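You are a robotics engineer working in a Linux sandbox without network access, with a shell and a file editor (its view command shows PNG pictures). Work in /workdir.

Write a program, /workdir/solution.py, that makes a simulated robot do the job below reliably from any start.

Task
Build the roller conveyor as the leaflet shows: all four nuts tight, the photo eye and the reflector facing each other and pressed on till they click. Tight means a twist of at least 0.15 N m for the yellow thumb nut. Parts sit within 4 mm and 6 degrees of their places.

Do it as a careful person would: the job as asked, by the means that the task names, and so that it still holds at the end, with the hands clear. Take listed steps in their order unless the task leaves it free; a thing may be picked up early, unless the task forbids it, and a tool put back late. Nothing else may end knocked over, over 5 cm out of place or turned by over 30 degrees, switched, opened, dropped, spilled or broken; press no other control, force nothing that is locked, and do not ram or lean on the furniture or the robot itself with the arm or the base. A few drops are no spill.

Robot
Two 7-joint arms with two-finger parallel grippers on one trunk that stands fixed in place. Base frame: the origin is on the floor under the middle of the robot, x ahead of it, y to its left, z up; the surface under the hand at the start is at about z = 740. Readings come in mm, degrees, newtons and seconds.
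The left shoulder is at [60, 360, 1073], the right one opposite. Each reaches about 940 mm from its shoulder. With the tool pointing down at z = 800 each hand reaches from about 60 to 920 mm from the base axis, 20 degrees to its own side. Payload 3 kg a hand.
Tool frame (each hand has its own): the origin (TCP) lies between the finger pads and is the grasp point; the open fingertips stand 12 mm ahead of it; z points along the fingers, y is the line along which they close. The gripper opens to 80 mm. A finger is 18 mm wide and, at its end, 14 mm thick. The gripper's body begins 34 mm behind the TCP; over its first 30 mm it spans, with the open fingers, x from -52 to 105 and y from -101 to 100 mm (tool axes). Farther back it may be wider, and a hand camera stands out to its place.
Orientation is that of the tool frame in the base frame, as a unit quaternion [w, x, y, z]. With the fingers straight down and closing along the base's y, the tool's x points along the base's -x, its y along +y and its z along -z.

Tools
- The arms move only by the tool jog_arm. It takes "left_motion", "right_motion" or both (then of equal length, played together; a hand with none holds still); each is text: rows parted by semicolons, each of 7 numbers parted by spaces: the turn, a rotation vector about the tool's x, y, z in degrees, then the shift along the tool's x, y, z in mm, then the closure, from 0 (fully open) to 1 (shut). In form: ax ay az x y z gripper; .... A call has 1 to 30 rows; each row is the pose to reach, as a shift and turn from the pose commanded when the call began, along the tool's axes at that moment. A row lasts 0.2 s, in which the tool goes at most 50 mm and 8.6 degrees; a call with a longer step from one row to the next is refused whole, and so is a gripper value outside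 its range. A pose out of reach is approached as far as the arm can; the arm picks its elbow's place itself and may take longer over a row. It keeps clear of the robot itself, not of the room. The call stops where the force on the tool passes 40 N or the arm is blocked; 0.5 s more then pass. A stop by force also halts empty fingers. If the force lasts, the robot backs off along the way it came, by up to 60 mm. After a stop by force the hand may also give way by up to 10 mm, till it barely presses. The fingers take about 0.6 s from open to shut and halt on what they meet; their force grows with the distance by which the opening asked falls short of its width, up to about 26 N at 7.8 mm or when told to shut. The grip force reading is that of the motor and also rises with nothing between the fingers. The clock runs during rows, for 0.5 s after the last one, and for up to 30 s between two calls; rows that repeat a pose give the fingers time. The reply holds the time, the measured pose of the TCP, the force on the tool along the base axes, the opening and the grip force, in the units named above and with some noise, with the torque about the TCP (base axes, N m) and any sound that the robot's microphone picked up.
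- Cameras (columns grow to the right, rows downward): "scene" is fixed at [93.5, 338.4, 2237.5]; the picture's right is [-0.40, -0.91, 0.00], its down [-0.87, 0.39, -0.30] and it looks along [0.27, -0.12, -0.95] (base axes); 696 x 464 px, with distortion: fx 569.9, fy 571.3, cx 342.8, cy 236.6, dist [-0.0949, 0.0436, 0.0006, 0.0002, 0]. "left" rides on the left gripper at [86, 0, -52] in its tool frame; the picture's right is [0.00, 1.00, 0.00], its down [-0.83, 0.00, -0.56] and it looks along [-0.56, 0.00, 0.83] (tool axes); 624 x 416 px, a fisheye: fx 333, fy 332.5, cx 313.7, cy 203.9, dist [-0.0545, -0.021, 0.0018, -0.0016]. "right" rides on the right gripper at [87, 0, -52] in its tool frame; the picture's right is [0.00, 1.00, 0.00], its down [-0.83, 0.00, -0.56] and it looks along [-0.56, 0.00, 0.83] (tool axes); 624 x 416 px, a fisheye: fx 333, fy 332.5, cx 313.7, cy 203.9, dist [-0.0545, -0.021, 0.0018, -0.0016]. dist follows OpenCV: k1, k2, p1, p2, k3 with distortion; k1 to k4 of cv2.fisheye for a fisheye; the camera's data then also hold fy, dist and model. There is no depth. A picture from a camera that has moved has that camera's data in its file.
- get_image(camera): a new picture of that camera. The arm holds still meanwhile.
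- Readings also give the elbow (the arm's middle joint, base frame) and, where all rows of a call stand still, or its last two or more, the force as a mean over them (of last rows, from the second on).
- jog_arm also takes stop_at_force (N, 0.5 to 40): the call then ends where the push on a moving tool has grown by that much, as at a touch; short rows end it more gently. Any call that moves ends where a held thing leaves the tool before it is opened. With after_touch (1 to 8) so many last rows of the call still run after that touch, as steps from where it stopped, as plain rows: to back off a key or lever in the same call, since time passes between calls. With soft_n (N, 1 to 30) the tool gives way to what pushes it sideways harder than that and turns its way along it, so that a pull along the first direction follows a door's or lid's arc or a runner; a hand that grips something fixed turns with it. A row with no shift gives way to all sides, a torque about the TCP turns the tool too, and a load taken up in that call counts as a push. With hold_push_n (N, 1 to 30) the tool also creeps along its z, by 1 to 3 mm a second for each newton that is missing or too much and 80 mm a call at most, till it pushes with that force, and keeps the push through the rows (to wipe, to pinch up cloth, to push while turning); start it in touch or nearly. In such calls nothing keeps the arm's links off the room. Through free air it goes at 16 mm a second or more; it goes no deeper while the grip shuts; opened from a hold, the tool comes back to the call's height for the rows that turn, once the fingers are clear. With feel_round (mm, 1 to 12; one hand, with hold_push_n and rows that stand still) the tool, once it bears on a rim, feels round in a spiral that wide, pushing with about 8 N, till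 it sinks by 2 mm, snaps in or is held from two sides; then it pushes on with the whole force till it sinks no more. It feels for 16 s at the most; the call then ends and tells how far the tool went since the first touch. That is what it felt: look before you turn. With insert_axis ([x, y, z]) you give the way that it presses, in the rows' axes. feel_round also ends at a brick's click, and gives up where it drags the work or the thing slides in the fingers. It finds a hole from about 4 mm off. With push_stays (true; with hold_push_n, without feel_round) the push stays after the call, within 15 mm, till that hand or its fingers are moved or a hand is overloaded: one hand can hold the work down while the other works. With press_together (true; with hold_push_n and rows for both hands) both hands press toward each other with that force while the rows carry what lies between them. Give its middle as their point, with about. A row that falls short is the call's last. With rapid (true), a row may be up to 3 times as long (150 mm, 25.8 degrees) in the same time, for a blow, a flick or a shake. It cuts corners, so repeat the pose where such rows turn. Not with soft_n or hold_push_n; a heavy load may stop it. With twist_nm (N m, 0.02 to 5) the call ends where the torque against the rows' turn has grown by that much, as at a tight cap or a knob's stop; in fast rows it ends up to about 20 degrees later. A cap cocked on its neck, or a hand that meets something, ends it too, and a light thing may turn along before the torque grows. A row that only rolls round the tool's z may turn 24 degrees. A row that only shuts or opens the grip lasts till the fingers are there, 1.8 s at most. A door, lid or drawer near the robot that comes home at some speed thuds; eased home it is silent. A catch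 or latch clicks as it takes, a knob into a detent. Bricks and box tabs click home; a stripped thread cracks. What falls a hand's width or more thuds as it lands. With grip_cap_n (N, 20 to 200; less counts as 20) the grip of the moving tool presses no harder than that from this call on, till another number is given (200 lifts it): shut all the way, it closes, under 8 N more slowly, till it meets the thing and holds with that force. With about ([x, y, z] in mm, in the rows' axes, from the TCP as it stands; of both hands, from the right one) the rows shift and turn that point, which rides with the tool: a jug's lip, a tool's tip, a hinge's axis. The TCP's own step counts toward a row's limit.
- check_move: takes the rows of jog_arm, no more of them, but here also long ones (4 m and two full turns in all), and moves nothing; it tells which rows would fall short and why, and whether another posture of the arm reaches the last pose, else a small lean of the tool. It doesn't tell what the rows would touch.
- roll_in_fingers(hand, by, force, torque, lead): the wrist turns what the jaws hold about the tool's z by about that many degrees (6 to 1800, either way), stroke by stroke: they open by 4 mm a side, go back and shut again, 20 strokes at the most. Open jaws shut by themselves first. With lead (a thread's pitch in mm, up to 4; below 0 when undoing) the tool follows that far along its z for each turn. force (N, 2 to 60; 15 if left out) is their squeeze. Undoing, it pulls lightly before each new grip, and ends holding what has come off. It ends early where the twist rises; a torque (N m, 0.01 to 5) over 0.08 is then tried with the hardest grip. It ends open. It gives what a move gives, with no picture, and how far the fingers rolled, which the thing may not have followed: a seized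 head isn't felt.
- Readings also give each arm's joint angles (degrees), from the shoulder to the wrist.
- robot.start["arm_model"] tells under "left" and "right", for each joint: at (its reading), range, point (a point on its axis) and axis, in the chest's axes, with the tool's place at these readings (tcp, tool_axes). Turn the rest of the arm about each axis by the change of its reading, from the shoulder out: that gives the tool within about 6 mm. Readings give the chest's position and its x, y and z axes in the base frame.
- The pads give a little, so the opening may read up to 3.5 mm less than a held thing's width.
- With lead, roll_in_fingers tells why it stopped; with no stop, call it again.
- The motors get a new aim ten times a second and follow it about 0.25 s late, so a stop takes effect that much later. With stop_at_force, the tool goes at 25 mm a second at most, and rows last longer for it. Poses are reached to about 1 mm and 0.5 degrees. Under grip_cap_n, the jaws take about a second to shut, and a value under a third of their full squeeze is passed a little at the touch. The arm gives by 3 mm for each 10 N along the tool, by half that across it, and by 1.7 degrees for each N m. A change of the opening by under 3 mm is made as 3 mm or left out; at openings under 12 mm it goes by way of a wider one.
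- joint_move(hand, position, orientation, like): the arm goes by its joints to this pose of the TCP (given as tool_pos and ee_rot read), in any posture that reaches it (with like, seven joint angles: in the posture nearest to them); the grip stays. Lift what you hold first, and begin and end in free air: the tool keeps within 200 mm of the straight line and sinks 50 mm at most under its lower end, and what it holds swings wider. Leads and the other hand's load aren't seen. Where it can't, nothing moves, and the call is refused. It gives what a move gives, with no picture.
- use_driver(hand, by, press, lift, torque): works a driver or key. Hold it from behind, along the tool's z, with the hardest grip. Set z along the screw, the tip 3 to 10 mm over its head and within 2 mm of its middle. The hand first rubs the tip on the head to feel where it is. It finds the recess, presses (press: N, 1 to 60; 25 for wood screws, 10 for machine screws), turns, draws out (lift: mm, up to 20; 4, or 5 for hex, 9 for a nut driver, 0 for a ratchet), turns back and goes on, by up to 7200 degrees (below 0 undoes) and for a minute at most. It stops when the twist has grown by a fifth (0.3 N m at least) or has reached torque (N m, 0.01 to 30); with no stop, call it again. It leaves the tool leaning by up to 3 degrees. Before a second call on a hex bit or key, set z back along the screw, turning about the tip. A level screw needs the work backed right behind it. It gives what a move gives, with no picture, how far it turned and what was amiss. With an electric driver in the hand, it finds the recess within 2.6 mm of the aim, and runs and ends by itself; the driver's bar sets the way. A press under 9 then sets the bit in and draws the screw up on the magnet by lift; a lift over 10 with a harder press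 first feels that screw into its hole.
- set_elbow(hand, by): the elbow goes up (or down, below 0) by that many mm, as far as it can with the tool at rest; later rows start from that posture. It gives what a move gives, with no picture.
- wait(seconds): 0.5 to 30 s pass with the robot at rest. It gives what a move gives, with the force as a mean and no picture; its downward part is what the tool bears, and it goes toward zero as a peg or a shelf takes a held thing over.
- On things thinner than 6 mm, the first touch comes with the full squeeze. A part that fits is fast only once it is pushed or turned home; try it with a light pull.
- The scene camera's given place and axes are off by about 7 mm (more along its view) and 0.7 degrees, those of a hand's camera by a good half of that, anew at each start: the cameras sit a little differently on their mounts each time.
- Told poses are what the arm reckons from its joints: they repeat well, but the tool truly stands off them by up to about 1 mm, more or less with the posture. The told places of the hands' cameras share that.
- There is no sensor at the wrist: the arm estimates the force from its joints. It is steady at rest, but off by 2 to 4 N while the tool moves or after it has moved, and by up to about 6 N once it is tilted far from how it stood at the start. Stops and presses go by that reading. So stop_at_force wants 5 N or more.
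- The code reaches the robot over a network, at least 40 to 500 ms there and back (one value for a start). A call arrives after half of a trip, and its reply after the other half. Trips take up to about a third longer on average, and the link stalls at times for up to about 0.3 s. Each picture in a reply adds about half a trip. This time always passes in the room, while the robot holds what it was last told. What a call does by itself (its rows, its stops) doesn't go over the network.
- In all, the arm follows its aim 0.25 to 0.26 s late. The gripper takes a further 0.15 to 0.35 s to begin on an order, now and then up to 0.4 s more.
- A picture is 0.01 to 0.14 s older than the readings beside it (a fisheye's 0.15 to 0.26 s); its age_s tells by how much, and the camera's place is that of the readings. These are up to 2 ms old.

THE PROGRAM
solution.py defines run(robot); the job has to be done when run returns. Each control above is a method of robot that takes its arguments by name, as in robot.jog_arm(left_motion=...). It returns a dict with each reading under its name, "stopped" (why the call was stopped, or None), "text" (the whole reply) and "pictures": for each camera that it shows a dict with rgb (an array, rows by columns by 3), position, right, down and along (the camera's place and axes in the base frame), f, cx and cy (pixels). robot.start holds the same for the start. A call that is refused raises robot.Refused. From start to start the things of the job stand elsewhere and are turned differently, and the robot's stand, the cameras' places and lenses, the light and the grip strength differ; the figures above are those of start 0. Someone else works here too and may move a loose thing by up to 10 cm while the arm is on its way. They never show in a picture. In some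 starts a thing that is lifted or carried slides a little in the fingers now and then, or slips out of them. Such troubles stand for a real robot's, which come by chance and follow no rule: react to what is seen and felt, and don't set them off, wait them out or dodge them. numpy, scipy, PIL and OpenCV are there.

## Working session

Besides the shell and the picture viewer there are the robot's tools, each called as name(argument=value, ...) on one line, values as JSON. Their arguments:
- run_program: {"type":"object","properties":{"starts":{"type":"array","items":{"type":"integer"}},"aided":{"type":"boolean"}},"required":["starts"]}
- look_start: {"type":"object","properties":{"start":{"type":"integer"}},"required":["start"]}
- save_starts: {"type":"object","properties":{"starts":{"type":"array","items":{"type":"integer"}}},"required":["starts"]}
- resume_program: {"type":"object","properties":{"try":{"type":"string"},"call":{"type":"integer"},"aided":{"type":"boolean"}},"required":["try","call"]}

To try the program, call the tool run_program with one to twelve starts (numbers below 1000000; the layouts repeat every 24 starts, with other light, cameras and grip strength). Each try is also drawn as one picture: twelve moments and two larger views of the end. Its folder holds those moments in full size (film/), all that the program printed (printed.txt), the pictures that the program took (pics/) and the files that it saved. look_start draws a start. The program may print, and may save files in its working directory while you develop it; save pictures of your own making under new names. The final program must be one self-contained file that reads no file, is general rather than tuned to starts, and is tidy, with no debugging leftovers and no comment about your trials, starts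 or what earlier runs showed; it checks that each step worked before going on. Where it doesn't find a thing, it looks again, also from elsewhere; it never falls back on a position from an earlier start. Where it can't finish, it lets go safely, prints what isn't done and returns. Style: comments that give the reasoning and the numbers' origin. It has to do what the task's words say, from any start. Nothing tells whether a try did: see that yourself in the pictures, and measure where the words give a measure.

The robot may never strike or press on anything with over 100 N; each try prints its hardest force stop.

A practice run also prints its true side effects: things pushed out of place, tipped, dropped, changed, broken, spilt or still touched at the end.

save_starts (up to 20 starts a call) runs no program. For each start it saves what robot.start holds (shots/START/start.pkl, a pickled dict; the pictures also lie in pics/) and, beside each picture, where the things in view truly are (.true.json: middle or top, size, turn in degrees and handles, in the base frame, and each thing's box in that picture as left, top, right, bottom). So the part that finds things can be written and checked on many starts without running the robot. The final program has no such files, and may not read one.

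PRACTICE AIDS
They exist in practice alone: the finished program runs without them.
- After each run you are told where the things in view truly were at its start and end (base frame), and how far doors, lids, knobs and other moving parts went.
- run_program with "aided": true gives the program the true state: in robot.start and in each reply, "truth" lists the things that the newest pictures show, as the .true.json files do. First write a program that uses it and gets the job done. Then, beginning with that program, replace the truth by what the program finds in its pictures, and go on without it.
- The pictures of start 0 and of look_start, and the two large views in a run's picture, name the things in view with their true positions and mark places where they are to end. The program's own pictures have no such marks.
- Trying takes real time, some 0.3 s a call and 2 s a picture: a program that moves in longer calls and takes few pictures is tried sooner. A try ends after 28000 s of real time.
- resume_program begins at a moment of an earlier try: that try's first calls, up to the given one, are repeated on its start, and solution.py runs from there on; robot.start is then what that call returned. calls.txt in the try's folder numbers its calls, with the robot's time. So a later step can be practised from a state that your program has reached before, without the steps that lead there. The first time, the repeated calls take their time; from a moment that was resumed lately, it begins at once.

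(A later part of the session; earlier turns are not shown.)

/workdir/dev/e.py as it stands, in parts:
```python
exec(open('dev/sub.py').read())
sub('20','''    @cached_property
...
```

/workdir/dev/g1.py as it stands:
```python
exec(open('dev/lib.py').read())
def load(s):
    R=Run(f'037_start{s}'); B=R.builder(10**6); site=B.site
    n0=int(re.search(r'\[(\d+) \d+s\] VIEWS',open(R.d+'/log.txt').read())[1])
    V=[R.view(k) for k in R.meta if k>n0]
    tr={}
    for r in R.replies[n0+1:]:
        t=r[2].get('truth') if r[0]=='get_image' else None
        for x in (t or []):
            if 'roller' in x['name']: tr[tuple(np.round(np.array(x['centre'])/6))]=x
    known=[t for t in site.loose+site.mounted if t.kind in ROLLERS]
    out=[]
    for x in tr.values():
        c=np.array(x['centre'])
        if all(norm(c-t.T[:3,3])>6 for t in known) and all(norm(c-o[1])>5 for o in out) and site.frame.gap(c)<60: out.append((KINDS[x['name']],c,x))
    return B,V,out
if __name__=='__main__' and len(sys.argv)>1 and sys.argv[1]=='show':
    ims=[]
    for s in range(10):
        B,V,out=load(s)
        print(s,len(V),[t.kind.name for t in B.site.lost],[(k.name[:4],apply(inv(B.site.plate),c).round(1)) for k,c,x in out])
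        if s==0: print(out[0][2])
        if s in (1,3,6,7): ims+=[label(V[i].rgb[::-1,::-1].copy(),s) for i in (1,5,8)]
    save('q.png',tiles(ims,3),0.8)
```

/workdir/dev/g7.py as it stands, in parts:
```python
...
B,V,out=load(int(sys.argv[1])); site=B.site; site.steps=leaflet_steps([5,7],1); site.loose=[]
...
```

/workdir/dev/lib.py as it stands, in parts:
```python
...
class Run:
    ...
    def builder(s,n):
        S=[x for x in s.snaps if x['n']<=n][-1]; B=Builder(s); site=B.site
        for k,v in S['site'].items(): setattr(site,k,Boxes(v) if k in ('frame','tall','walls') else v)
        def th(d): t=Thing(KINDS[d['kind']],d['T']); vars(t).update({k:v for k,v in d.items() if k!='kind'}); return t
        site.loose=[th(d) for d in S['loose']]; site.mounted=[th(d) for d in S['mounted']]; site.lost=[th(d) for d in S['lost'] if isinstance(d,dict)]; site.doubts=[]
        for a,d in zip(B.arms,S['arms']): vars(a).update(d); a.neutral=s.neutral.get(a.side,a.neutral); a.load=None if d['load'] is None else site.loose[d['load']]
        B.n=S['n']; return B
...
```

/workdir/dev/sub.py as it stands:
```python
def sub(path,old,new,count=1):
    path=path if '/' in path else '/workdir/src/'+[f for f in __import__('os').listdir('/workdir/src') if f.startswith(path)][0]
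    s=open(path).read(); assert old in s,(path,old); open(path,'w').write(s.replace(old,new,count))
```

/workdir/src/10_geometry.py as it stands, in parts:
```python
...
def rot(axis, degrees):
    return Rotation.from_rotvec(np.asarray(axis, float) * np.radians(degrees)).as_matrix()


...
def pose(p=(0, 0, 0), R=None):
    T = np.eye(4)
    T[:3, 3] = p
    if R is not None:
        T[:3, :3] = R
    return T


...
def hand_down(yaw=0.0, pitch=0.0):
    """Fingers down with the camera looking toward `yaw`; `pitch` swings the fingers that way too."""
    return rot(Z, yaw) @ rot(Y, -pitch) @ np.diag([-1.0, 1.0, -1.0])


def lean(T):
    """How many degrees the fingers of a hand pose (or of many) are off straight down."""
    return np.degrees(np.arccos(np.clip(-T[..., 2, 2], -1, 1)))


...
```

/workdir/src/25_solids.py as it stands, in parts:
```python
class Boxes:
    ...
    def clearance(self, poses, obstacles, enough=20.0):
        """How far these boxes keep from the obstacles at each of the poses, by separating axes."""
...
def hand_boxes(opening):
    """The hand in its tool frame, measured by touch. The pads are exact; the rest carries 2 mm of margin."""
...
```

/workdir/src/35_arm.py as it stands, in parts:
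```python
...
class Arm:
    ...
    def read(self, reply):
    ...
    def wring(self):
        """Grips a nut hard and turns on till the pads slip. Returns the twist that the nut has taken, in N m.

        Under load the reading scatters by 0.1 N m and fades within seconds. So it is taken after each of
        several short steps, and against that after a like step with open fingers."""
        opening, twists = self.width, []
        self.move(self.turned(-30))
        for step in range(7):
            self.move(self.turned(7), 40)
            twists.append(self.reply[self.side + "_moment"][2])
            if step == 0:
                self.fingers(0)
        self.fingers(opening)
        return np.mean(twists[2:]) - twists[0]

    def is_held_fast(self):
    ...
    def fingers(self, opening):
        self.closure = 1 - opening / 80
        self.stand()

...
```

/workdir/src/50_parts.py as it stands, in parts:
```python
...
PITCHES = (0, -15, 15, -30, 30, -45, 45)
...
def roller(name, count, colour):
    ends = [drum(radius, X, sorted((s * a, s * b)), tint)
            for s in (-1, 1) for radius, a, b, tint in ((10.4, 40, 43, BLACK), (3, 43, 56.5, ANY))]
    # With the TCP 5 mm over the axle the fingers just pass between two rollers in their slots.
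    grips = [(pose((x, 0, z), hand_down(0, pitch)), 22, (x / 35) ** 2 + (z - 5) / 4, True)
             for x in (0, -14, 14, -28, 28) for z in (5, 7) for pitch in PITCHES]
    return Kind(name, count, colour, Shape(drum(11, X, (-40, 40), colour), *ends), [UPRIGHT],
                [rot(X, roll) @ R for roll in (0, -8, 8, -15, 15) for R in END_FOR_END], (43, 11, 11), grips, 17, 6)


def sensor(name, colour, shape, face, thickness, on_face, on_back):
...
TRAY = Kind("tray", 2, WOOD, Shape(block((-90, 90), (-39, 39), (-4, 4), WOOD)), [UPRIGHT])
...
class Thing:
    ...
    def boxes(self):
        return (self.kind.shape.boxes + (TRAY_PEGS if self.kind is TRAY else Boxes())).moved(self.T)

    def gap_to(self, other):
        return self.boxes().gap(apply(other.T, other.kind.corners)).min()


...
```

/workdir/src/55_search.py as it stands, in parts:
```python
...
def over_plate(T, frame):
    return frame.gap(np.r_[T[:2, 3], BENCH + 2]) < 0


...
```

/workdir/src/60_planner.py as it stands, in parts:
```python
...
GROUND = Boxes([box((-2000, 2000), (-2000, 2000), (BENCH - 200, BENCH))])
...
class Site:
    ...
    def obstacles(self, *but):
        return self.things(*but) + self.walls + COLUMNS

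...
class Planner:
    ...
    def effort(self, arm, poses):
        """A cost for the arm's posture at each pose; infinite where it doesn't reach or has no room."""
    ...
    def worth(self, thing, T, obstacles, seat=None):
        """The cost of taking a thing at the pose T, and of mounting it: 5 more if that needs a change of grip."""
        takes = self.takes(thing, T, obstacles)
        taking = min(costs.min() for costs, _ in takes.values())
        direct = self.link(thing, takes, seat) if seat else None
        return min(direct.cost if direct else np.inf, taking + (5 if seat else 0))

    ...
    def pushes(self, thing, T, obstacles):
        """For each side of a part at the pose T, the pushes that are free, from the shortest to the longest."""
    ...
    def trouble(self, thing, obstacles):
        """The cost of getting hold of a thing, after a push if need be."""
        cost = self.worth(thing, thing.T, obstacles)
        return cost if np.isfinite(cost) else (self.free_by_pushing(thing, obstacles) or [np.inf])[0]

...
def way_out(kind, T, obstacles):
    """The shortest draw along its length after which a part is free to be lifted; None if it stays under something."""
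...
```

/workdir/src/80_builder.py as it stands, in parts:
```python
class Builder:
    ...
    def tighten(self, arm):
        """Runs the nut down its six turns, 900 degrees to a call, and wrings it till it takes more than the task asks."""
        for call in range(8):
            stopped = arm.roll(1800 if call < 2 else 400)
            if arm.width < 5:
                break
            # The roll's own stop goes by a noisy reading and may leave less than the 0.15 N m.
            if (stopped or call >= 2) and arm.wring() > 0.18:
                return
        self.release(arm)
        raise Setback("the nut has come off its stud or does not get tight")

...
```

View /workdir/view/a.png

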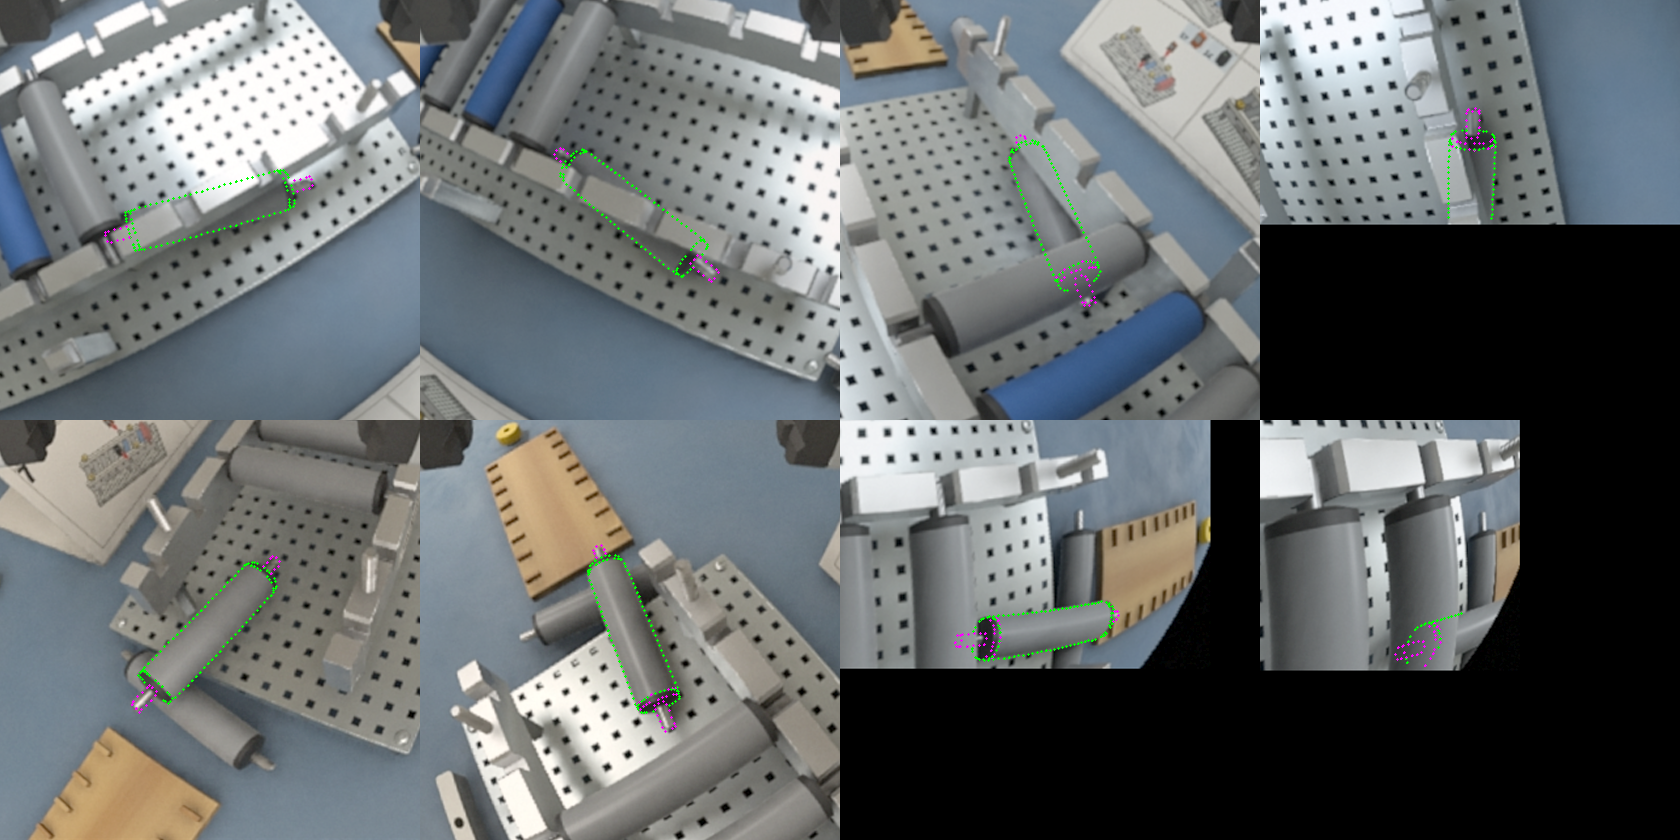

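```bash
cd /workdir; cat dev/slips.py; OMP_NUM_THREADS=1 timeout 200 python dev/slips.py 2>&1 | cut -c1-200 | tail -70; sed -n '/^def hand_boxes/,/^$/p' src/*.py; sed -n '/^def over_plate/,/^$/p' src/*.py
```

```text
exec(open('dev/lib.py').read())
for d in sorted(glob.glob('runs/*_start*')):
    if not glob.glob(d+'/log.txt') or glob.glob(d+'/origin.txt') or d[5:8] in ('031',): continue
    L=open(d+'/log.txt').read().split('\n')
    pl=None
    for i,l in enumerate(L):
        m=re.search(r'calib right .*\[\s*([-\d.]+)\s+([-\d.]+)\s+([-\d.]+)\s*\]$',l)
        if m: pl=np.array([float(x) for x in m.groups()])
        if '!' in l and 'left the tool' in l and pl is not None:
            pk=[x for x in L[:i] if 'PICK' in x]
            if not pk: continue
            kind=re.search(r'PICK (\w+) (.*?) \(',pk[-1])
            n=int(re.match(r'\[(\d+)',l)[1])
            rep=records(d+'/replies.pkl')[n][2]
            p=np.array(rep[kind[1]+'_tool_pos'])-pl
            f=[x for x in L[i:] if 'found '+kind[2] in x]
            f=re.search(r'found .*?\((.*?)\)(.*)',f[0]) if f else None
            print(d[5:],kind[2],'hand',p.round(),'->',(np.array(eval(f[1]))-pl).round() if f else None, f[2] if f else '', '|', 'built' if any('is built' in x for x in L) else 'NOT')
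021_start0 blue roller hand [ 29. 336. 149.] -> [ 28. 338.   8.]  0 up [ 0. -0.  1.] 0.80 | NOT
025_start37 thumb nut hand [ 54. -97. 117.] -> None  | NOT
025_start38 thumb nut hand [ 53. -98. 129.] -> [ 137. -248.   -3.]  -0 up [0. 0. 1.] 0.99 | NOT
025_start38 thumb nut hand [-180.   76.   20.] -> [ 137. -248.   -3.]  -0 up [0. 0. 1.] 0.99 | NOT
025_start38 thumb nut hand [ 135. -255.  109.] -> [ 137. -248.   -3.]  -0 up [0. 0. 1.] 0.99 | NOT
025_start38 thumb nut hand [-61. 179. 132.] -> [-67. 201.  -3.]  -0 up [0. 0. 1.] 0.98 | NOT
025_start39 thumb nut hand [ 52. -97. 121.] -> None  | NOT
025_start40 guide rail hand [-190.   39.  108.] -> [-187.   14.   -3.]  88 up [0. 0. 1.] 0.99 | NOT
025_start40 thumb nut hand [-53. 131. 121.] -> [-274.  -66.   -3.]  -0 up [0. 0. 1.] 0.57 | NOT
025_start41 grey roller hand [ 94. 220. 103.] -> [ 82. 205.  -0.]  20 up [0. 0. 1.] 0.90 | NOT
025_start42 thumb nut hand [-52. 131. 122.] -> [-279.  -34.   -3.]  0 up [0. 0. 1.] 0.62 | NOT
025_start42 thumb nut hand [-52. -99. 124.] -> [-342. -216.   -3.]  0 up [0. 0. 1.] 0.63 | NOT
025_start44 thumb nut hand [ 53. 131. 122.] -> [-165.  268.   -3.]  -0 up [0. 0. 1.] 1.00 | NOT
025_start44 thumb nut hand [ 52. -98. 124.] -> None  | NOT
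025_start46 thumb nut hand [ 53. 132. 118.] -> [-280. -429.    1.]  -0 up [-1.  0.  0.] 0.61 | NOT
025_start46 thumb nut hand [ 52. -96. 122.] -> [-280. -429.    1.]  -0 up [-1.  0.  0.] 0.61 | NOT
025_start46 thumb nut hand [-52. 130. 122.] -> [155. 152.  -3.]  0 up [0. 0. 1.] 0.62 | NOT
025_start47 blue roller hand [ 103. -468.  109.] -> [ 137. -508.   -0.]  41 up [0. 0. 1.] 0.75 | NOT
025_start47 thumb nut hand [ 53. 129. 123.] -> [148. 205.  -3.]  -0 up [0. 0. 1.] 0.73 | NOT
025_start48 thumb nut hand [ 54. 130. 126.] -> [-181.   75.   -3.]  -0 up [0. 0. 1.] 0.96 | NOT
025_start48 thumb nut hand [-179.   75.   51.] -> [-181.   75.   -3.]  -0 up [0. 0. 1.] 0.96 | NOT
025_start48 thumb nut hand [ 144. -234.  150.] -> [ 144. -228.   -3.]  -0 up [0. 0. 1.] 0.98 | NOT
034_start106 blue roller hand [ 11. 351.  33.] -> [ 11. 351.   8.]  -1 up [0. 0. 1.] 0.79  | NOT
034_start106 grey roller hand [-140.  325.  110.] -> [-136.  327.   -0.]  64 up [-0.  0.  1.] 0.84  | NOT
034_start106 grey roller hand [-136.  327.  109.] -> [-153.  328.   -0.]  66 up [-0.  0.  1.] 0.86  | NOT
034_start106 photo eye hand [-108.  280.   59.] -> [-73. 256.   1.]  179 up [-0. -1.  0.] 0.94  | NOT
034_start107 guide rail hand [-53.  55. 136.] -> None  | NOT
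034_start64 blue roller hand [-229.  392.   97.] -> [-231.  392.   -0.]  94 up [-0.  0.  1.] 0.80  | NOT
034_start64 thumb nut hand [128. 276. 108.] -> [147. 295.  -3.]  0 up [0. 0. 1.] 0.92  | NOT
034_start64 end stop hand [-180.   -1.   76.] -> [-170.  -19.   -1.]  25 up [0. 1. 0.] 0.89  | NOT
034_start96 guide rail hand [-218.   83.  110.] -> [-221.  118.   -4.]  87 up [0. 0. 1.] 0.89  | NOT
034_start99 grey roller hand [ -40. -451.  110.] -> [ -29. -453.   -0.]  91 up [ 0. -0.  1.] 0.88  | NOT
034_start99 photo eye hand [-162.   54.  150.] -> [-149.   24.    1.]  -2 up [-0. -1.  0.] 0.96  | NOT
035_start111 grey roller hand [107. 494. 110.] -> [139. 508.  -0.]  109 up [-0.  0.  1.] 0.82  | NOT
035_start112 blue roller hand [-204.  309.  110.] -> [-244.  311.   -0.]  91 up [0. 0. 1.] 0.80  | built
035_start113 guide rail hand [-125.  203.  109.] -> [-122.  154.   -3.]  90 up [0. 0. 1.] 0.97  | built
035_start114 grey roller hand [  55. -268.  138.] -> [  28. -213.   -0.]  24 up [ 0. -0.  1.] 0.87  | built
035_start116 grey roller hand [154. 306. 189.] -> [174. 326.  -0.]  135 up [-0. -0.  1.] 0.85  | built
036_start120 grey roller hand [190. 420.  24.] -> [190. 418.  -0.]  75 up [ 0. -0.  1.] 0.84  | built
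036_start127 grey roller hand [-52. 113. 151.] -> [   2. -160.    8.]  -0 up [0. 0. 1.] 0.80  | NOT
036_start127 guide rail hand [-166.   61.  114.] -> [-169.   29.   -4.]  93 up [0. 0. 1.] 0.94  | NOT
037_start1 grey roller hand [-143. -410.  109.] -> [-153. -422.   -0.]  155 up [ 0. -0.  1.] 0.85  | NOT
037_start1 grey roller hand [-153. -423.  110.] -> [-143. -402.   -0.]  151 up [ 0. -0.  1.] 0.79  | NOT
038_start10 reflector hand [-179.  103.  110.] -> [-140.  -24.    1.]  148 up [1. 0. 0.] 0.72 checked | NOT
038_start15 grey roller hand [-126. -431.  110.] -> [-122. -409.   -0.]  0 up [ 0. -0.  1.] 0.81  | NOT
038_start15 grey roller hand [ 187. -311.  109.] -> [ 210. -308.   -0.]  176 up [0. 0. 1.] 0.88  | NOT
038_start15 guide rail hand [-200.   11.  110.] -> [-197.  -39.   -3.]  93 up [0. 0. 1.] 0.96  | NOT
038_start15 thumb nut hand [-116.  -49.  129.] -> [-117.  -51.   -3.]  0 up [0. 0. 1.] 0.94  | NOT
038_start17 blue roller hand [  81. -480.  110.] -> [ 139. -459.   -0.]  25 up [-0.  0.  1.] 0.74  | NOT
038_start19 reflector hand [-178.  -10.  110.] -> [-213.  -23.    1.]  86 up [-1.  0.  0.] 0.83  | NOT
039_start0 blue roller hand [ 29. 336. 144.] -> [ 24. 336.   8.]  -0 up [-0. -0.  1.] 0.77  | NOT
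039_start1 guide rail hand [-79.  56. 128.] -> [-183.   16.   -5.]  -87 up [0. 1. 0.] 0.86 checked | NOT
039_start4 blue roller hand [ 124. -389.  111.] -> [ 130. -404.   -0.]  108 up [-0. -0.  1.] 0.83  | NOT
039_start4 thumb nut hand [-131.  233.  171.] -> [-91. 372.  -3.]  -0 up [ 0.  0. -1.] 0.88  | NOT
039_start4 thumb nut hand [ -91. -285.   48.] -> [ -90. -284.   -3.]  -0 up [0. 0. 1.] 0.97  | NOT
039_start6 guide rail hand [-70.  54. 142.] -> [-131.   -2.   -3.]  84 up [0. 0. 1.] 0.88  | NOT
039_start7 grey roller hand [-76. 145. 150.] -> [-119.  557.   -0.]  150 up [ 0. -0.  1.] 0.75  | NOT
040_start61 thumb nut hand [-182.  -63.  105.] -> [-182.  -63.   -3.]  0 up [0. 0. 1.] 0.95  | NOT
040_start66 grey roller hand [-24.  81. 116.] -> [49. 49. 13.]  76 up [ 0. -0.  1.] 0.76 checked | NOT
040_start68 photo eye hand [-143. -211.  136.] -> None  | NOT
040_start69 blue roller hand [-102.  234.  109.] -> [-68. 302.  -0.]  59 up [ 0. -0.  1.] 0.77  | NOT
040_start69 grey roller hand [ 145. -454.   25.] -> [ 143. -460.   -0.]  153 up [0. 0. 1.] 0.87  | NOT
040_start69 grey roller hand [ 20. 205. 115.] -> [ 24. 160.  16.]  79 up [0.1 0.  1. ] 0.85 checked | NOT
040_start83 grey roller hand [ 121. -470.  110.] -> [ 148. -446.   -0.]  88 up [0. 0. 1.] 0.91  | built
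040_start83 guide rail hand [-170.   29.  108.] -> [-169.    1.   -3.]  86 up [0. 0. 1.] 0.98  | built
040_start83 guide rail hand [-166.   38.  108.] -> [-165.    9.   -3.]  85 up [0. 0. 1.] 0.97  | built
040_start94 end stop hand [ -79. -214.  124.] -> [ -88. -226.   13.]  20 up [0. 0. 1.] 0.99  | built
def hand_boxes(opening):
    """The hand in its tool frame, measured by touch. The pads are exact; the rest carries 2 mm of margin."""
    items = [box((-21, 21), (-103, 103), (-60, -32.5)), box((-26.5, 26.5), (-103, 103), (-107, -56)),
             box((-54, -20), (-19, 19), (-100, -42.5)), box((-48, 48), (-48, 48), (-215, -95)),
             box((20, 85), (-11, 11), (-100, -69)),                                             # the camera's bracket
             (pose((93, 0, -66), rot(Y, -34)), np.array([14.5, 17, 14.5]))]                     # and its housing
    for s in (-1, 1):
        y = opening / 2
        items += [box((-9, 9), (s * y, s * (y + 14)), (-7, 12)),
                  box((-11, 11), (s * y, s * (y + 18)), (-13, -7)),
                  box((-11, 11), (s * y, s * (y + 27)), (-34, -13))]
    return Boxes(items)

def over_plate(T, frame):
    return frame.gap(np.r_[T[:2, 3], BENCH + 2]) < 0
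```

```bash
cd /workdir; cat > dev/h2.py <<'E'
exec(open('dev/lib.py').read())
for r,n in (('040_start69',433),('040_start66',351)):
    R=Run(r); B=R.builder(n); site=B.site; P=B.planner
    t=[t for t in site.loose if over_plate(t.T,site.frame)][0]; obs=site.obstacles(t)
    print(r,'misses',t.misses,'way_out',way_out(t.kind,t.T,obs))
    combos=list(product(range(-36,37,6),(3,5,7,9),range(-60,61,10),range(-40,41,10),(0,180)))
    H=np.array([t.T@pose(R=rot(Z,e)@rot(X,roll))@pose((x,0,z),hand_down(0,p)) for x,z,p,roll,e in combos])
    hand=hand_boxes(28)
    room=hand.clearance(H,obs,8.0); ok=(room>1)&(lean(H)<62)
    ok[ok]=hand.clearance(H[ok],t.boxes()+GROUND,2.0)>1.4
    idx=np.flatnonzero(ok); eff=np.min([P.effort(a,H[idx]) for a in B.arms],0) if len(idx) else []
    print(len(idx))
    for i,e in sorted(zip(idx,eff),key=lambda x:-room[x[0]])[:25]: print(combos[i],room[i].round(1),e.round(1))
    print([len(s) for s in P.pushes(t,t.T,obs)])
    for o in site.loose:
        if o is not t and t.gap_to(o)<100 and o.kind is not TRAY: print('other',P.worth(o,o.T,site.obstacles(o)),way_out(o.kind,o.T,site.obstacles(o)),[len(s) for s in P.pushes(o,o.T,site.obstacles(o))],P.trouble(t,site.obstacles(t,o)))
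E
OMP_NUM_THREADS=1 python dev/h2.py; cat dev/g7.py; cat dev/g6.py
```

```text
040_start69 misses 1 way_out [0. 0. 0.]
60
(-36, 9, 20, 0, 180) 4.2 0.2
(36, 9, -20, 0, 0) 4.2 0.3
(-36, 9, 10, 0, 180) 4.0 0.0
(36, 9, -10, 0, 0) 4.0 0.1
(36, 9, -60, 0, 0) 3.6 1.2
(-30, 9, 20, 0, 180) 3.5 0.2
(30, 9, -20, 0, 0) 3.5 0.3
(-36, 9, 30, 0, 180) 3.4 0.5
(36, 9, -30, 0, 0) 3.4 0.6
(-36, 7, 10, 0, 180) 3.1 0.0
(36, 7, -10, 0, 0) 3.1 0.1
(36, 9, -50, 0, 0) 3.1 1.0
(30, 9, -50, 0, 0) 3.0 1.1
(-36, 9, 40, 0, 180) 3.0 0.8
(36, 9, -40, 0, 0) 3.0 0.8
(30, 7, -60, 0, 0) 3.0 1.2
(-30, 9, 10, 0, 180) 2.9 0.0
(30, 9, -10, 0, 0) 2.9 0.0
(-30, 9, 30, 0, 180) 2.7 0.5
(30, 9, -30, 0, 0) 2.7 0.6
(24, 5, -50, 0, 0) 2.7 1.1
(24, 9, -50, 10, 0) 2.7 0.9
(-30, 9, 40, 0, 180) 2.4 0.8
(30, 9, -40, 0, 0) 2.4 0.8
(24, 9, -60, 10, 0) 2.3 1.1
[0, 0, 7, 1]
other inf [-64.83  12.35   0.  ] [1, 3, 0] 1.3197904546821064
040_start66 misses 1 way_out None
0
[0, 0, 0]
exec(open('dev/g6.py').read().split("if __name__=='__main__':\n  for")[0])
B,V,out=load(int(sys.argv[1])); site=B.site; site.steps=leaflet_steps([5,7],1); site.loose=[]
seats=[(k,s) for k,ss in site.steps[:2] for s in ss]
dice=np.random.default_rng(int(sys.argv[1])); n=0
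cases=[(-47,35,-66,4),(2,56,-51,4),(-35,-58,-36,0),(56,-83,75,0),(60,102,-55,4),(-56,-40,61,0)] if sys.argv[2]=='k' else []
while len(cases)<int(sys.argv[3]):
    c=dice.uniform(-65,65),dice.uniform(-165,165),dice.uniform(-90,90),int(dice.integers(0,8))
    if GREY_ROLLER.shape.boxes.clearance((site.plate@pose((c[0],c[1],12.7),rot(Z,c[2])))[None],site.frame)[0]>0: cases.append(c)
for x,y,yaw,m in cases:
    site.mounted=[Thing(k,site.plate@s) for k,s in seats[:m]]
    n+=solve(B,site.plate@pose((x,y,12.7),rot(Z,yaw)))
print(n,'of',len(cases))
exec(open('dev/g1.py').read().split("if __name__")[0])
# planner on rollers lying on the plate
def solve(B,T,verbose=True):
    site,P=B.site,B.planner
    t=Thing(GREY_ROLLER,T); site.loose.append(t); out=[]; t0=time.time()
    seat=site.empty_seats()[0][1]
    rel=lambda T: '(%.0f,%.0f)'%tuple(apply(inv(site.plate),T[:3,3])[:2])
    ok=False
    for i in range(10):
        m,mounts=P.next_move([t],seat)
        m=m or P.make_room([t])
        if not m: break
        if isinstance(m,Push) and m.thing is not t:
            m.thing.T=shifted(m.thing.T,m.stroke-3*unit(m.stroke)); out.append('shove '+m.thing.kind.name)
        elif isinstance(m,Push):
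            drag=hand_boxes(0).clearance(m.start[None],t.boxes())[0]<0.5
            t.T=shifted(t.T,m.stroke-3*unit(m.stroke)); out.append(f"{'drag' if drag else 'push'}>{rel(t.T)}c{m.cost:.0f}")
            if not over_plate(t.T,site.frame) and t.boxes().clearance(pose((0,0,-13))[None],site.frame)[0]>0: t.T=shifted(t.T,-13*Z)
        elif m.thing is t:
            d=way_out(t.kind,t.T,site.obstacles(t)); out.append(f"{'mount' if mounts else 'aside'} draw {norm(d):.0f} c{m.cost:.0f}"); ok=True; break
        else:
            out.append('move '+m.thing.kind.name); m.thing.T=m.target
    site.loose.remove(t)
    print('OK  ' if ok else 'FAIL',rel(T),'yaw %.0f'%wrap(heading(T[:3,0]),180),'mounted',len(site.mounted),' '.join(out),'%.0fs'%(time.time()-t0),flush=True)
    return ok
if __name__=='__main__':
  for s in map(int,sys.argv[1:]):
    B,V,out=load(s); site=B.site; site.steps=leaflet_steps([5,7],1); B.lookout.look_at=lambda *a,**k: []
    screens=site.screens()
    for k,c,x in out:
        if abs(c[2]-BENCH-24)<3:
            T,sc=fit(k.shape,pose(c,rot(Z,x['yaw']+90)),V,[2,2,0,0,0,3],rot(Z,x['yaw']+90),screens)
            print(s,end=' '); solve(B,T)
```

```bash
cd /workdir; cat > /tmp/e1.py <<'E'
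exec(open('dev/sub.py').read())
sub('50','''             for x in (0, -14, 14, -28, 28) for z in (5, 7) for pitch in PITCHES]
''','''             for x in (0, -14, 14, -28, 28) for z in (5, 7) for pitch in PITCHES]
    # One that has fallen among other things may only show an end.
    grips += [(pose((x, 0, z), hand_down(0, pitch)), 22, z / 3, False)
              for x in (-36, 36) for z in (6, 9) for pitch in PITCHES + (-58, 58)]
''')
sub('35','''        """Grips a nut hard and turns on till the pads slip. Returns the twist that the nut has taken, in N m.

        Under load the reading scatters by 0.1 N m and fades within seconds. So it is taken after each of
        several short steps, and against that after a like step with open fingers."""
        opening, twists = self.width, []
''','''        """Grips a nut hard and turns on till the pads slip. Returns the twist that the nut has taken, in N m.

        The twist peaks as the pads climb one of the nut's lobes, which shows in the opening; if they don't, the nut
        still turns. The reading scatters by 0.1 N m and fades within seconds. So it is taken after each of several
        short steps, and against that after a like step with open fingers."""
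        opening, twists, widths = self.width, [], []
''')
sub('35','''            twists.append(self.reply[self.side + "_moment"][2])
''','''            twists.append(self.reply[self.side + "_moment"][2])
            widths.append(self.width)
''')
sub('35','''        return np.mean(twists[2:]) - twists[0]
''','''        return np.mean(sorted(twists[1:])[-2:]) - twists[0] if np.ptp(widths[1:]) > 0.45 else 0.0
''')
sub('80','arm.wring() > 0.18','arm.wring() > 0.2')
E
python /tmp/e1.py; (OMP_NUM_THREADS=1 timeout 280 python dev/g7.py 1 r 24 > /tmp/g7a.txt 2>&1 &) ; OMP_NUM_THREADS=1 timeout 280 python dev/g7.py 2 r 24 > /tmp/g7b.txt 2>&1; sleep 5; cat /tmp/g7a.txt /tmp/g7b.txt
```

```text
OK   (2,149) yaw -64 mounted 6 drag>(-14,181)c4 mount draw 0 c2 3s
FAIL (-24,-25) yaw 59 mounted 7  1s
FAIL (-12,16) yaw -85 mounted 6  1s
FAIL (5,-56) yaw 52 mounted 6  1s
FAIL (-26,-15) yaw -66 mounted 3  0s
FAIL (-39,-78) yaw 45 mounted 3  1s
FAIL (-29,-5) yaw 87 mounted 5  0s
OK   (16,91) yaw 20 mounted 0 drag>(50,104)c6 drag>(97,121)c4 mount draw 21 c1 5s
FAIL (-57,47) yaw 64 mounted 3  1s
FAIL (12,-79) yaw 61 mounted 4  0s
OK   (1,83) yaw -63 mounted 4 drag>(-43,173)c6 mount draw 51 c1 2s
FAIL (42,60) yaw 52 mounted 6  1s
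OK   (-29,-163) yaw 26 mounted 3 drag>(-51,-173)c5 mount draw 51 c2 2s
OK   (29,111) yaw -39 mounted 3 drag>(19,118)c11 drag>(10,126)c8 push>(25,145)c6 drag>(-37,195)c4 mount draw 0 c1 17s
OK   (18,101) yaw 83 mounted 1 push>(26,165)c4 mount draw 0 c2 2s
FAIL (54,108) yaw 69 mounted 0  1s
FAIL (-33,89) yaw -52 mounted 5  1s
FAIL (-16,-60) yaw 34 mounted 1  0s
OK   (-16,74) yaw 28 mounted 1 drag>(29,98)c9 drag>(50,109)c6 drag>(94,132)c4 mount draw 21 c2 11s
FAIL (48,44) yaw 56 mounted 3  1s
FAIL (-21,14) yaw -55 mounted 6  1s
FAIL (-33,-80) yaw -77 mounted 7  1s
FAIL (-31,87) yaw 36 mounted 6  1s
FAIL (-16,-26) yaw 30 mounted 1  0s
7 of 24
FAIL (-31,-66) yaw 56 mounted 3  1s
OK   (13,75) yaw -56 mounted 0 push>(33,89)c13 drag>(20,109)c10 push>(30,115)c7 drag>(-15,182)c6 mount draw 0 c2 18s
OK   (-58,-74) yaw 28 mounted 2 aside draw 66 c4 1s
FAIL (-10,44) yaw 84 mounted 6  1s
FAIL (-14,-103) yaw -28 mounted 5  1s
FAIL (1,129) yaw 49 mounted 7  3s
FAIL (23,115) yaw 26 mounted 7  1s
OK   (-8,129) yaw 20 mounted 6 push>(-12,141)c15 drag>(-23,136)c11 push>(-57,124)c13 aside draw 66 c4 10s
FAIL (3,-94) yaw -72 mounted 2  1s
OK   (-60,67) yaw -8 mounted 2 aside draw 66 c4 1s
OK   (12,88) yaw -17 mounted 2 drag>(-23,98)c8 drag>(-57,108)c10 aside draw 66 c4 11s
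OK   (-43,-105) yaw 19 mounted 1 aside draw 81 c7 1s
OK   (-6,-4) yaw 22 mounted 0 drag>(-18,-8)c18 push>(-9,-31)c16 push>(10,-77)c13 push>(1,-55)c11 drag>(-46,-73)c15 aside draw 81 c9 47s
OK   (1,144) yaw 45 mounted 0 drag>(17,161)c9 drag>(34,178)c5 mount draw 0 c2 4s
OK   (15,2) yaw 84 mounted 4 drag>(17,14)c15 drag>(24,79)c12 drag>(31,143)c13 aside draw 0 c5 21s
OK   (-36,62) yaw 10 mounted 0 push>(-71,56)c6 mount draw 51 c4 1s
OK   (-27,141) yaw 51 mounted 0 drag>(5,180)c4 mount draw 0 c2 2s
FAIL (-63,-67) yaw -88 mounted 4  1s
FAIL (-7,-60) yaw -81 mounted 5  1s
OK   (-17,8) yaw -89 mounted 3 drag>(-21,178)c5 mount draw 0 c1 3s
FAIL (-46,-96) yaw -11 mounted 6  2s
FAIL (15,-71) yaw 74 mounted 2  1s
FAIL (-6,56) yaw 72 mounted 7  1s
FAIL (-15,-18) yaw 55 mounted 4  0s
12 of 24
```

```bash
cd /workdir; diff -r src src_bak_0045; ps aux | grep python | head
```

```text
diff -r src/35_arm.py src_bak_0045/35_arm.py
110,113c110,112
<         The twist peaks as the pads climb one of the nut's lobes, which shows in the opening; if they don't, the nut
<         still turns. The reading scatters by 0.1 N m and fades within seconds. So it is taken after each of several
<         short steps, and against that after a like step with open fingers."""
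<         opening, twists, widths = self.width, [], []
---
>         Under load the reading scatters by 0.1 N m and fades within seconds. So it is taken after each of
>         several short steps, and against that after a like step with open fingers."""
>         opening, twists = self.width, []
118d116
<             widths.append(self.width)
122c120
<         return np.mean(sorted(twists[1:])[-2:]) - twists[0] if np.ptp(widths[1:]) > 0.45 else 0.0
---
>         return np.mean(twists[2:]) - twists[0]
diff -r src/50_parts.py src_bak_0045/50_parts.py
39,41d38
<     # One that has fallen among other things may only show an end.
<     grips += [(pose((x, 0, z), hand_down(0, pitch)), 22, z / 3, False)
<               for x in (-36, 36) for z in (6, 9) for pitch in PITCHES + (-58, 58)]
diff -r src/80_builder.py src_bak_0045/80_builder.py
195c195
<             if (stopped or call >= 2) and arm.wring() > 0.2:
---
>             if (stopped or call >= 2) and arm.wring() > 0.18:
agent    30708  0.0  0.0   4320  2680 ?        S    01:34   0:00 grep python
```

```bash
cd /workdir; cat src/65_pilot.py; grep -n "left the tool" -B6 -A3 runs/040_start68/log.txt | cut -c1-200; grep -n "calib\|bench" runs/040_start68/log.txt
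```

```text
class Pilot:
    """Takes the hands through free air. One arm works at a time while the other waits at its side."""

    def __init__(self, site, arms):
        self.site, self.arms = site, arms

    def travel(self, arm, T):
        self.park(*(other for other in self.arms if other is not arm))
        self.fly(arm, T)

    def park(self, *arms):
        for arm in sorted(arms, key=lambda arm: abs(arm.T[1, 3])):
            if apart(arm.T, PARK[arm.side])[0] > 10:
                self.fly(arm, PARK[arm.side])

    def fly(self, arm, T):
        """Straight up, across at the lowest height that is clear, and straight down to T."""
        site = self.site
        # If need be, it leaves it to the robot to keep one arm off the other.
        for around, level, inward in product((site.around(arm), site.tall + site.walls), range(860, 1141, 40), (0, 100)):
            up, over = raised(arm.aim, level), raised(T, level)
            # Beside a wall or the leaflet the hand first draws in, to have room for turning.
            start, end = (shifted(P, inward * unit(((480, 0, 0) - P[:3, 3]) * (1, 1, 0))) for P in (up, over))
            sides = np.array([shifted(P, share * (Q - P)[:3, 3])
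                              for P, Q in ((up, start), (over, end)) for share in (0, 0.3, 0.6, 1)])
            if not self.is_clear(arm, sides, around):
                continue
            (first,), _ = arm.kin.solve(start[None], arm.q)
            last, reached = arm.kin.solve(np.array([end, over]))
            if not (reached.all() and self.hops(arm, first, last[0], around)):
                continue
            self.straight(arm, up, start)
            hops = self.hops(arm, arm.q, last[0], around)
            if hops:
                for q in hops[1:-1]:
                    arm.swing(arm.kin.poses(q[None])[0], q)
                arm.swing(end, last[0])
                return self.straight(arm, over, T)
        raise Setback(f"the {arm.side} arm has no free way")

    @staticmethod
    def straight(arm, *poses):
        for T in poses:
            if apart(arm.aim, T)[0] > 0.5:
                arm.move(T, 150)

    def is_clear(self, arm, poses, around):
        body = arm.body()
        return (body.clearance(poses, self.site.things(arm.load), 18.0).min() > 17
                and body.clearance(poses, around + COLUMNS, 1.0).min() > 0)

    def hops(self, arm, first, last, around):
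        """Postures from the first to the last between which the arm swings freely; none if it cannot."""
        # At most 60 degrees a joint keep the arm close to the path that was checked.
        count = int(np.abs((last - first) * (1, 1, 1, 1, 1, 1, 0.5)).max() / 60) + 1
        route = np.linspace(first, last, count * (2 if arm.load else 1) + 1)
        if arm.load:        # a load is best kept on the straight line, not swung out toward the bench's edge
            poses = arm.kin.poses(route)
            poses[:, :3, 3] = np.linspace(poses[0, :3, 3], poses[-1, :3, 3], len(poses))
            between, reached = arm.kin.solve(poses[1:-1], route[1:-1])
            if reached.all() and np.abs(between - route[1:-1]).max() < 30:
                route[1:-1] = between
        path = np.vstack([np.linspace(a, b, int(np.abs(b - a).max() / 3) + 2) for a, b in zip(route, route[1:])])
        free = arm.kin.gap(path, around).min() > -10 and self.is_clear(arm, arm.kin.poses(path), around)
        return list(route) if free else []
116-[678 1565s]   felt [ 0.8 -2.1 -8.9] [-0.9  2.2  0.9] stopped in row 2 (right hand): it sank and bears again, or is held from two sides; the commanded pose is now the measured one
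117-[678 1565s]   insert True [ 0.9 -1.8 -1.8] F [-0.9  2.2  0.9] stop
118-[683 1570s]   seat reflector [ 0.1 -1.2 -0.1] [0.1 0.1 0.2] 0.84
119-[692 1584s]   facing reflector 1.03 ['0.50', '0.52']
120-[700 1595s]   facing photo eye 0.69 ['0.69', '0.00']
121-[700 1595s] PICK right photo eye (350,-460,752) -> (480,-85,837) lean 45 cost 6.2 cpu 60
122:[716 1614s]   ! joint_move stopped (right hand): the held thing left the tool; the commanded pose is now the measured one heard: thud
123:Trying again: the right arm was stopped: stopped (right hand): the held thing left the tool; the commanded pose is now the measured one
124-[717 1617s]   ! joint_move  heard: thud
125-[726 1626s]   missing {'photo eye': 1} cpu 61
126-[729 1630s]   missing {'photo eye': 1} cpu 62
1:[21 28s] calib left [-2.9  1.4 -3.2 -0.1 -0.3  0.1] [0.  0.  0.2] [564.7 -45.  751.3]
2:[47 65s] calib right [ 2.2  0.1  4.2  0.1 -0.4 -0.1] [ 0.2 -0.3 -2. ] [564.7 -45.  751.3]
3:[56 77s] bench [ 72.    3.  -11.3] [348. 599.   0.]
```

```bash
cd /workdir; cat src/55_search.py
```

```text
class Chart:
    """The pictures laid over one another on a level, in the frame's axes, to search for outlines in."""
    STEP = 2.0

    def __init__(self, views, plate, level, xs, ys, screens):
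        self.xs, self.ys = np.arange(*xs, self.STEP), np.arange(*ys, self.STEP)
        self.frame = pose((*plate[:2, 3], level), plate[:3, :3])
        points = sheet(self.frame, self.xs, self.ys)
        self.layers = []
        for view in views:
            toward = view.eye - points
            # A steep, near view shows a thing best and displaces its top least.
            weight = view.sees(points, screens) * (toward[..., 2] / norm(toward)) ** 6 * (400 / toward[..., 2]) ** 2
            layer = view.project(points), weight, *backdrop(view, plate, points, screens)
            self.layers.append((view, *(image.astype(np.float32) for image in layer)))
        self.weight = sum(layer[2] for layer in self.layers)

    def shows(self, *colours):
        """From 1 where one of the colours shows to -1 where none does; 0 where nothing was seen."""
        total = 0
        for view, uv, weight, bench, hole in self.layers:
            # On the plate a thing lies in the frame's shade, so how light it looks tells nothing.
            tints = (view.shows(c, uv) * bench + view.shows(PLAIN, uv) * hole if c in COLOURLESS else view.shows(c, uv)
                     for c in colours)
            total += weight * np.minimum(sum(tints), 1)
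        return (2 * total - self.weight) / (self.weight + 1e-3)

    def peaks(self, image, stencil, reach, yaws, least):
        """The poses at which stencil(x, y) fits the image, the best first."""
        grid = np.arange(-reach, reach + 1, self.STEP)
        best, turn = np.full(image.shape, -9, np.float32), np.zeros(image.shape)
        for yaw in yaws:
            kernel = stencil(*(sheet(np.eye(4), grid, grid) @ rot(Z, yaw)).transpose(2, 0, 1)[:2])
            score = cv2.filter2D(image, -1, kernel.astype(np.float32), borderType=cv2.BORDER_CONSTANT)
            turn[score > best] = yaw
            best = np.maximum(best, score)
        tops = np.argwhere((best == ndimage.maximum_filter(best, 9)) & (best > least))
        tops = sorted(map(tuple, tops), key=lambda k: -best[k])
        return [self.frame @ pose((self.xs[i], self.ys[j], 0), rot(Z, turn[i, j])) for i, j in tops]


def patch(length, width):
    """A stencil for a patch of this size that stands apart; a perfect fit scores 1."""
    def stencil(x, y):
        out = np.maximum(np.abs(x) - length / 2, np.abs(y) - width / 2)
        inside, around = out < -1, (out > 3) & (out < 9)
        return 0.65 * inside / inside.sum() - 0.35 * around / around.sum()
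    return stencil


def best_views(views, point, screens, count=3):
    def merit(view):
        toward = view.eye - point
        around = point + 14 * np.array([X, -X, Y, -Y, Z])
        return view.sees(around, screens).mean() ** 3 * (toward[2] / norm(toward)) ** 2 / norm(toward)
    ranked = sorted(((merit(view), i) for i, view in enumerate(views)), reverse=True)
    return [views[i] for m, i in ranked[:count] if m > 0.08 * ranked[0][0]]


def over_plate(T, frame):
    return frame.gap(np.r_[T[:2, 3], BENCH + 2]) < 0


def floors(T, screens):
    """What a thing may lie on at this place: the frame's plate, or else the bench or a tray."""
    return (BENCH + 13,) if over_plate(T, screens) else (BENCH, BENCH + 8)


def laid_flat(kind, T, screens, slope=0.045):
    """The pose T set squarely on its floor, or None if it leans or lies at another height."""
    up = max((T[:3, :3] @ rest[2] for rest in kind.rests), key=lambda up: up[2])
    for level in floors(T, screens):
        flat = kind.lying(rot(np.cross(up, Z), np.degrees(1)) @ T[:3, :3], *T[:2, 3], level)
        if norm(up[:2]) < slope and abs(flat[2, 3] - T[2, 3]) < 3:
            return flat
    return None


def settled(kind, T):
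    """How a thing comes to lie that is let go at the pose T."""
    flat = laid_flat(kind, unspun(kind, T), Boxes(), 0.3)
    return T if flat is None else flat


def unspun(kind, T):
    """A nut looks the same in any turn about its axis: this picks the one with its y level, as its grips assume."""
    return T @ pose(R=rot(Z, heading(-T[2, :3]))) if kind is NUT else T


def settle_on(kind, T, views, screens, doubt=4.0, trust=0.0):
    """Fits a loose thing near the pose T. Returns its pose and how well it shows there (0 to 1)."""
    axes = level_frame(T)[:3, :3]
    spin = 0 if kind is NUT and abs(T[2, 2]) > 0.9 else min(25 * doubt / np.abs(kind.corners).max(), 12)
    flat = laid_flat(kind, T, screens)
    # Height and tilt show only in two views or more. A roller often has an end on a tray.
    if flat is None or kind in ROLLERS and len(views) > 1:
        free = 3 if len(views) > 1 else 0.5
        roll = 0 if kind in ROLLERS else free
        T, score = fit(kind.shape, T, views, [doubt, doubt, free, roll, free, spin], axes, screens, trust)
        flat = laid_flat(kind, T, screens)
        if flat is None:
            return T, score
    return fit(kind.shape, flat, views, [doubt, doubt, 0.3, 0, 0, spin], axes, screens, trust)


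def recognise(kind, spot, views, screens):
    """The best pose of this kind of thing at a spot that the chart suggests, and its score."""
    views = best_views(views, spot[:3, 3], screens)
    if not views:
        return spot, 0.0
    yaws = range(0, 360, 20) if kind in SENSORS else (0, 180) if kind is STOP else (0,)
    levels = floors(spot, screens)[:2 if kind in ROLLERS else 1]
    trust, fits = 0.3 * over_plate(spot, screens), []       # in the frame's shade the colours tell less
    for rest in kind.rests:
        # The usual way to lie is favoured, most for the photo eye: on its face it has no lens to match.
        usual = abs(rest[2] @ kind.rests[0][2]) > 0.9
        guesses = [kind.lying(spot[:3, :3] @ rot(Z, yaw) @ rest, *spot[:2, 3], level) for yaw in yaws for level in levels]
        guesses.sort(key=lambda T: -kind.shape.likeness(views[:2], T, screens, alone=True))
        for T in guesses[:2 + 2 * usual]:
            T, score = settle_on(kind, T, views, screens, trust=trust)
            fits.append((score + usual * (0.05 if kind is EYE else 0.02), T, score))
    return max(fits, key=lambda f: f[0])[1:]


def recognise_fallen(kind, spot, views, screens):
    """The same for a thing that may have fallen onto others, and so may lie at any height and slant."""
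    views = best_views(views, spot[:3, 3], screens)
    if len(views) < 2:
        return spot, 0.0
    # Its middle is near that of the space in which all views show its colour.
    grid = np.stack(np.meshgrid(*[np.arange(-36, 37, 3.0)] * 3), -1)
    votes = np.prod([view.shows(kind.colour, view.project(spot[:3, 3] + grid)) for view in views], 0)
    middle = spot[:3, 3] + np.average(grid, (0, 1, 2), votes * np.exp(-(norm(grid) / 30) ** 2) + 1e-9)
    dice, length = np.random.default_rng(0), np.ptp(kind.corners[:, 0])
    if length < 80:
        turns = Rotation.random(400, dice).as_matrix()
    else:       # the chart has told which way a long thing points, and one end is at most 40 mm over the other
        turns = [spot[:3, :3] @ rot(Y, np.degrees(slope / length)) @ R @ rest
                 for slope in range(-40, 41, 10) for R in END_FOR_END for rest in kind.rests]
    guesses = sorted((pose(middle, R) for R in turns), key=lambda T: -kind.shape.likeness(views, T, screens, alone=True))
    fits, turn = [], min(800 / length, 15)
    for T in guesses[:12]:
        for share in (1, 0.4):
            doubt = share * np.array([5, 5, 6, 0 if kind in ROLLERS else 15, turn, 0 if kind is NUT else turn])
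            T, score = fit(kind.shape, T, views, doubt, T[:3, :3], screens)
        fits.append((unspun(kind, T), score))
    return max(fits, key=lambda f: f[1])


def right_way_round(kind, T, views, screens):
    """The end stop's body fits either way round when it lies on its side: only its tabs tell which is its foot."""
    turns = [T, T @ pose(R=rot(X, 180))] if kind is STOP and abs(T[2, 2]) < 0.7 else [T]
    return max(turns, key=lambda T: kind.shape.likeness(best_views(views, T[:3, 3], screens), T, screens, alone=True))


def facing_votes(kind, T, views, screens):
    """Above zero if a sensor's lens or mirror shows in front and not behind; below zero if the other way round."""
    points, normals = kind.shape.pieces[-1].faces.transpose(1, 0, 2)
    points, votes = points[normals[:, 0] > 0.9], 0.0
    colours = (RED,) if kind is EYE else (PLAIN, BENCH_BLUE)        # the mirror may take on the bench's colour
    for view, (sign, P) in product(views, ((1, T), (-1, T @ pose(R=rot(Z, 180))))):
        seen, square_on = points[kind.shape.open_to(view, P, points, screens)], unit(view.eye - P[:3, 3]) @ P[:3, 0]
        if len(seen) and square_on > 0.25:
            shown = sum(view.shows(colour, view.project(apply(P, seen))[None]) for colour in colours)
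            votes += sign * square_on * (2 * shown - 1).sum() / len(points)
    return votes


def likely_spots(chart, kind, taken):
    """Where the chart shows a patch of this kind's size and colour, apart from the boxes that are taken."""
    length, width = np.abs(kind.rests[0] @ np.ptp(kind.corners, axis=0))[:2]
    length = 88 if kind is STOP or kind in ROLLERS else length      # without pins and tabs
    yaws = (0,) if kind is NUT else np.arange(0, 180, min(500 / length, 15))
    image, points = chart.shows(kind.colour), sheet(chart.frame, chart.xs, chart.ys)
    if length < 80:     # a small part may show mostly its lens, its bare metal or the glare on it: these count half
        image = (image + chart.shows(PLAIN, *set(kind.shape.face_colour))) / 2
    for B, half in taken.items:
        covered = (np.abs((points - B[:3, 3]) @ B[:3, :3]) < half + 3 + 20 * np.abs(B[2, :3])).all(-1)
        image[covered] = 0 if kind is TRAY else -0.3                # a tray may go on under the things
    return chart.peaks(image, patch(length, width), 2 * int(np.hypot(length, width) / 4) + 12, yaws, 0.3)


LEAFLET = Shape(block((0, 2), (-210.5, 210.5), (0, 297), WHITE))        # an A3 sheet, leaning back 28 degrees


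def find_leaflet(chart, views, screens):
    """The leaflet's pose, by its lower edge: white behind it, and bench before it and beside it."""
    def stencil(x, y):
        inside = (np.abs(y) < 208) & (x > 1) & (x < 14)
        around = ((np.abs(y) < 208) & (x < -1) & (x > -9)) | ((np.abs(np.abs(y) - 228) < 14) & (np.abs(x) < 14))
        return 0.5 * inside / inside.sum() - 0.5 * around / around.sum()

    fits = [fit(LEAFLET, pose((*spot[:2, 3], BENCH), spot[:3, :3] @ rot(Y, LEAFLET_LEAN)), views,
                [3, 6, 0, 0, 0.3, 1.2], screens=screens, trust=1)
            for spot in chart.peaks(chart.shows(WHITE, GREY), stencil, 246, np.arange(-35, 36, 1.0), 0.4)[:2]]
    T, score = max(fits, key=lambda f: f[1], default=(None, 0))
    return T if score > 0.7 else None


def read_leaflet(view, leaflet):
    """From the panel FROM ABOVE: the slots of the blue rollers, and the side (x) of the reflector's post.

    The panel draws the frame at 0.345 of its size, and its four yellow nuts serve as marks."""
    def on_panel(x, y, shift):
        drawn = np.stack(np.broadcast_arrays(0, 0.345 * y - 135.2, 0.345 * x + 46.7), -1)
        return apply(leaflet, drawn + shift)

    def colour_at(image, points):
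        return view.sample(image, view.project(points)) * view.sees(points)

    shifts = np.array(list(product([0], np.arange(-12, 12.1, 0.5), np.arange(-8, 8.1, 0.5))))
    nuts = np.array([(x + a, y + b) for x in (-BAR_X, BAR_X) for y in STUD_Y for a, b in ((7, 0), (-7, 0), (0, 7), (0, -7))])
    shade = shades(view.rgb) - view.neutral
    blueness = shade[..., 1] - shade[..., 0]
    marks = -colour_at(blueness, on_panel(*nuts.T, shifts[:, None])).clip(-1, 0).reshape(-1, 4, 4).mean(2)
    k = marks.sum(1).argmax()
    slots = colour_at(blueness, on_panel(np.arange(-30, 31, 5.0), SLOT_Y[:, None], shifts[k])).mean(1)
    posts = colour_at(blueness, on_panel(np.array([[-POST_X], [POST_X]]), POST_Y + np.arange(-6, 7, 3.0), shifts[k])).mean(1)
    order = np.argsort(-slots)
    if marks[k].min() < 0.25 or slots[order[1]] - slots[order[2]] < 0.25 or abs(posts[0] - posts[1]) < 0.3:
        return None
    return sorted(order[:2]), 1 if posts[1] < posts[0] else -1
```

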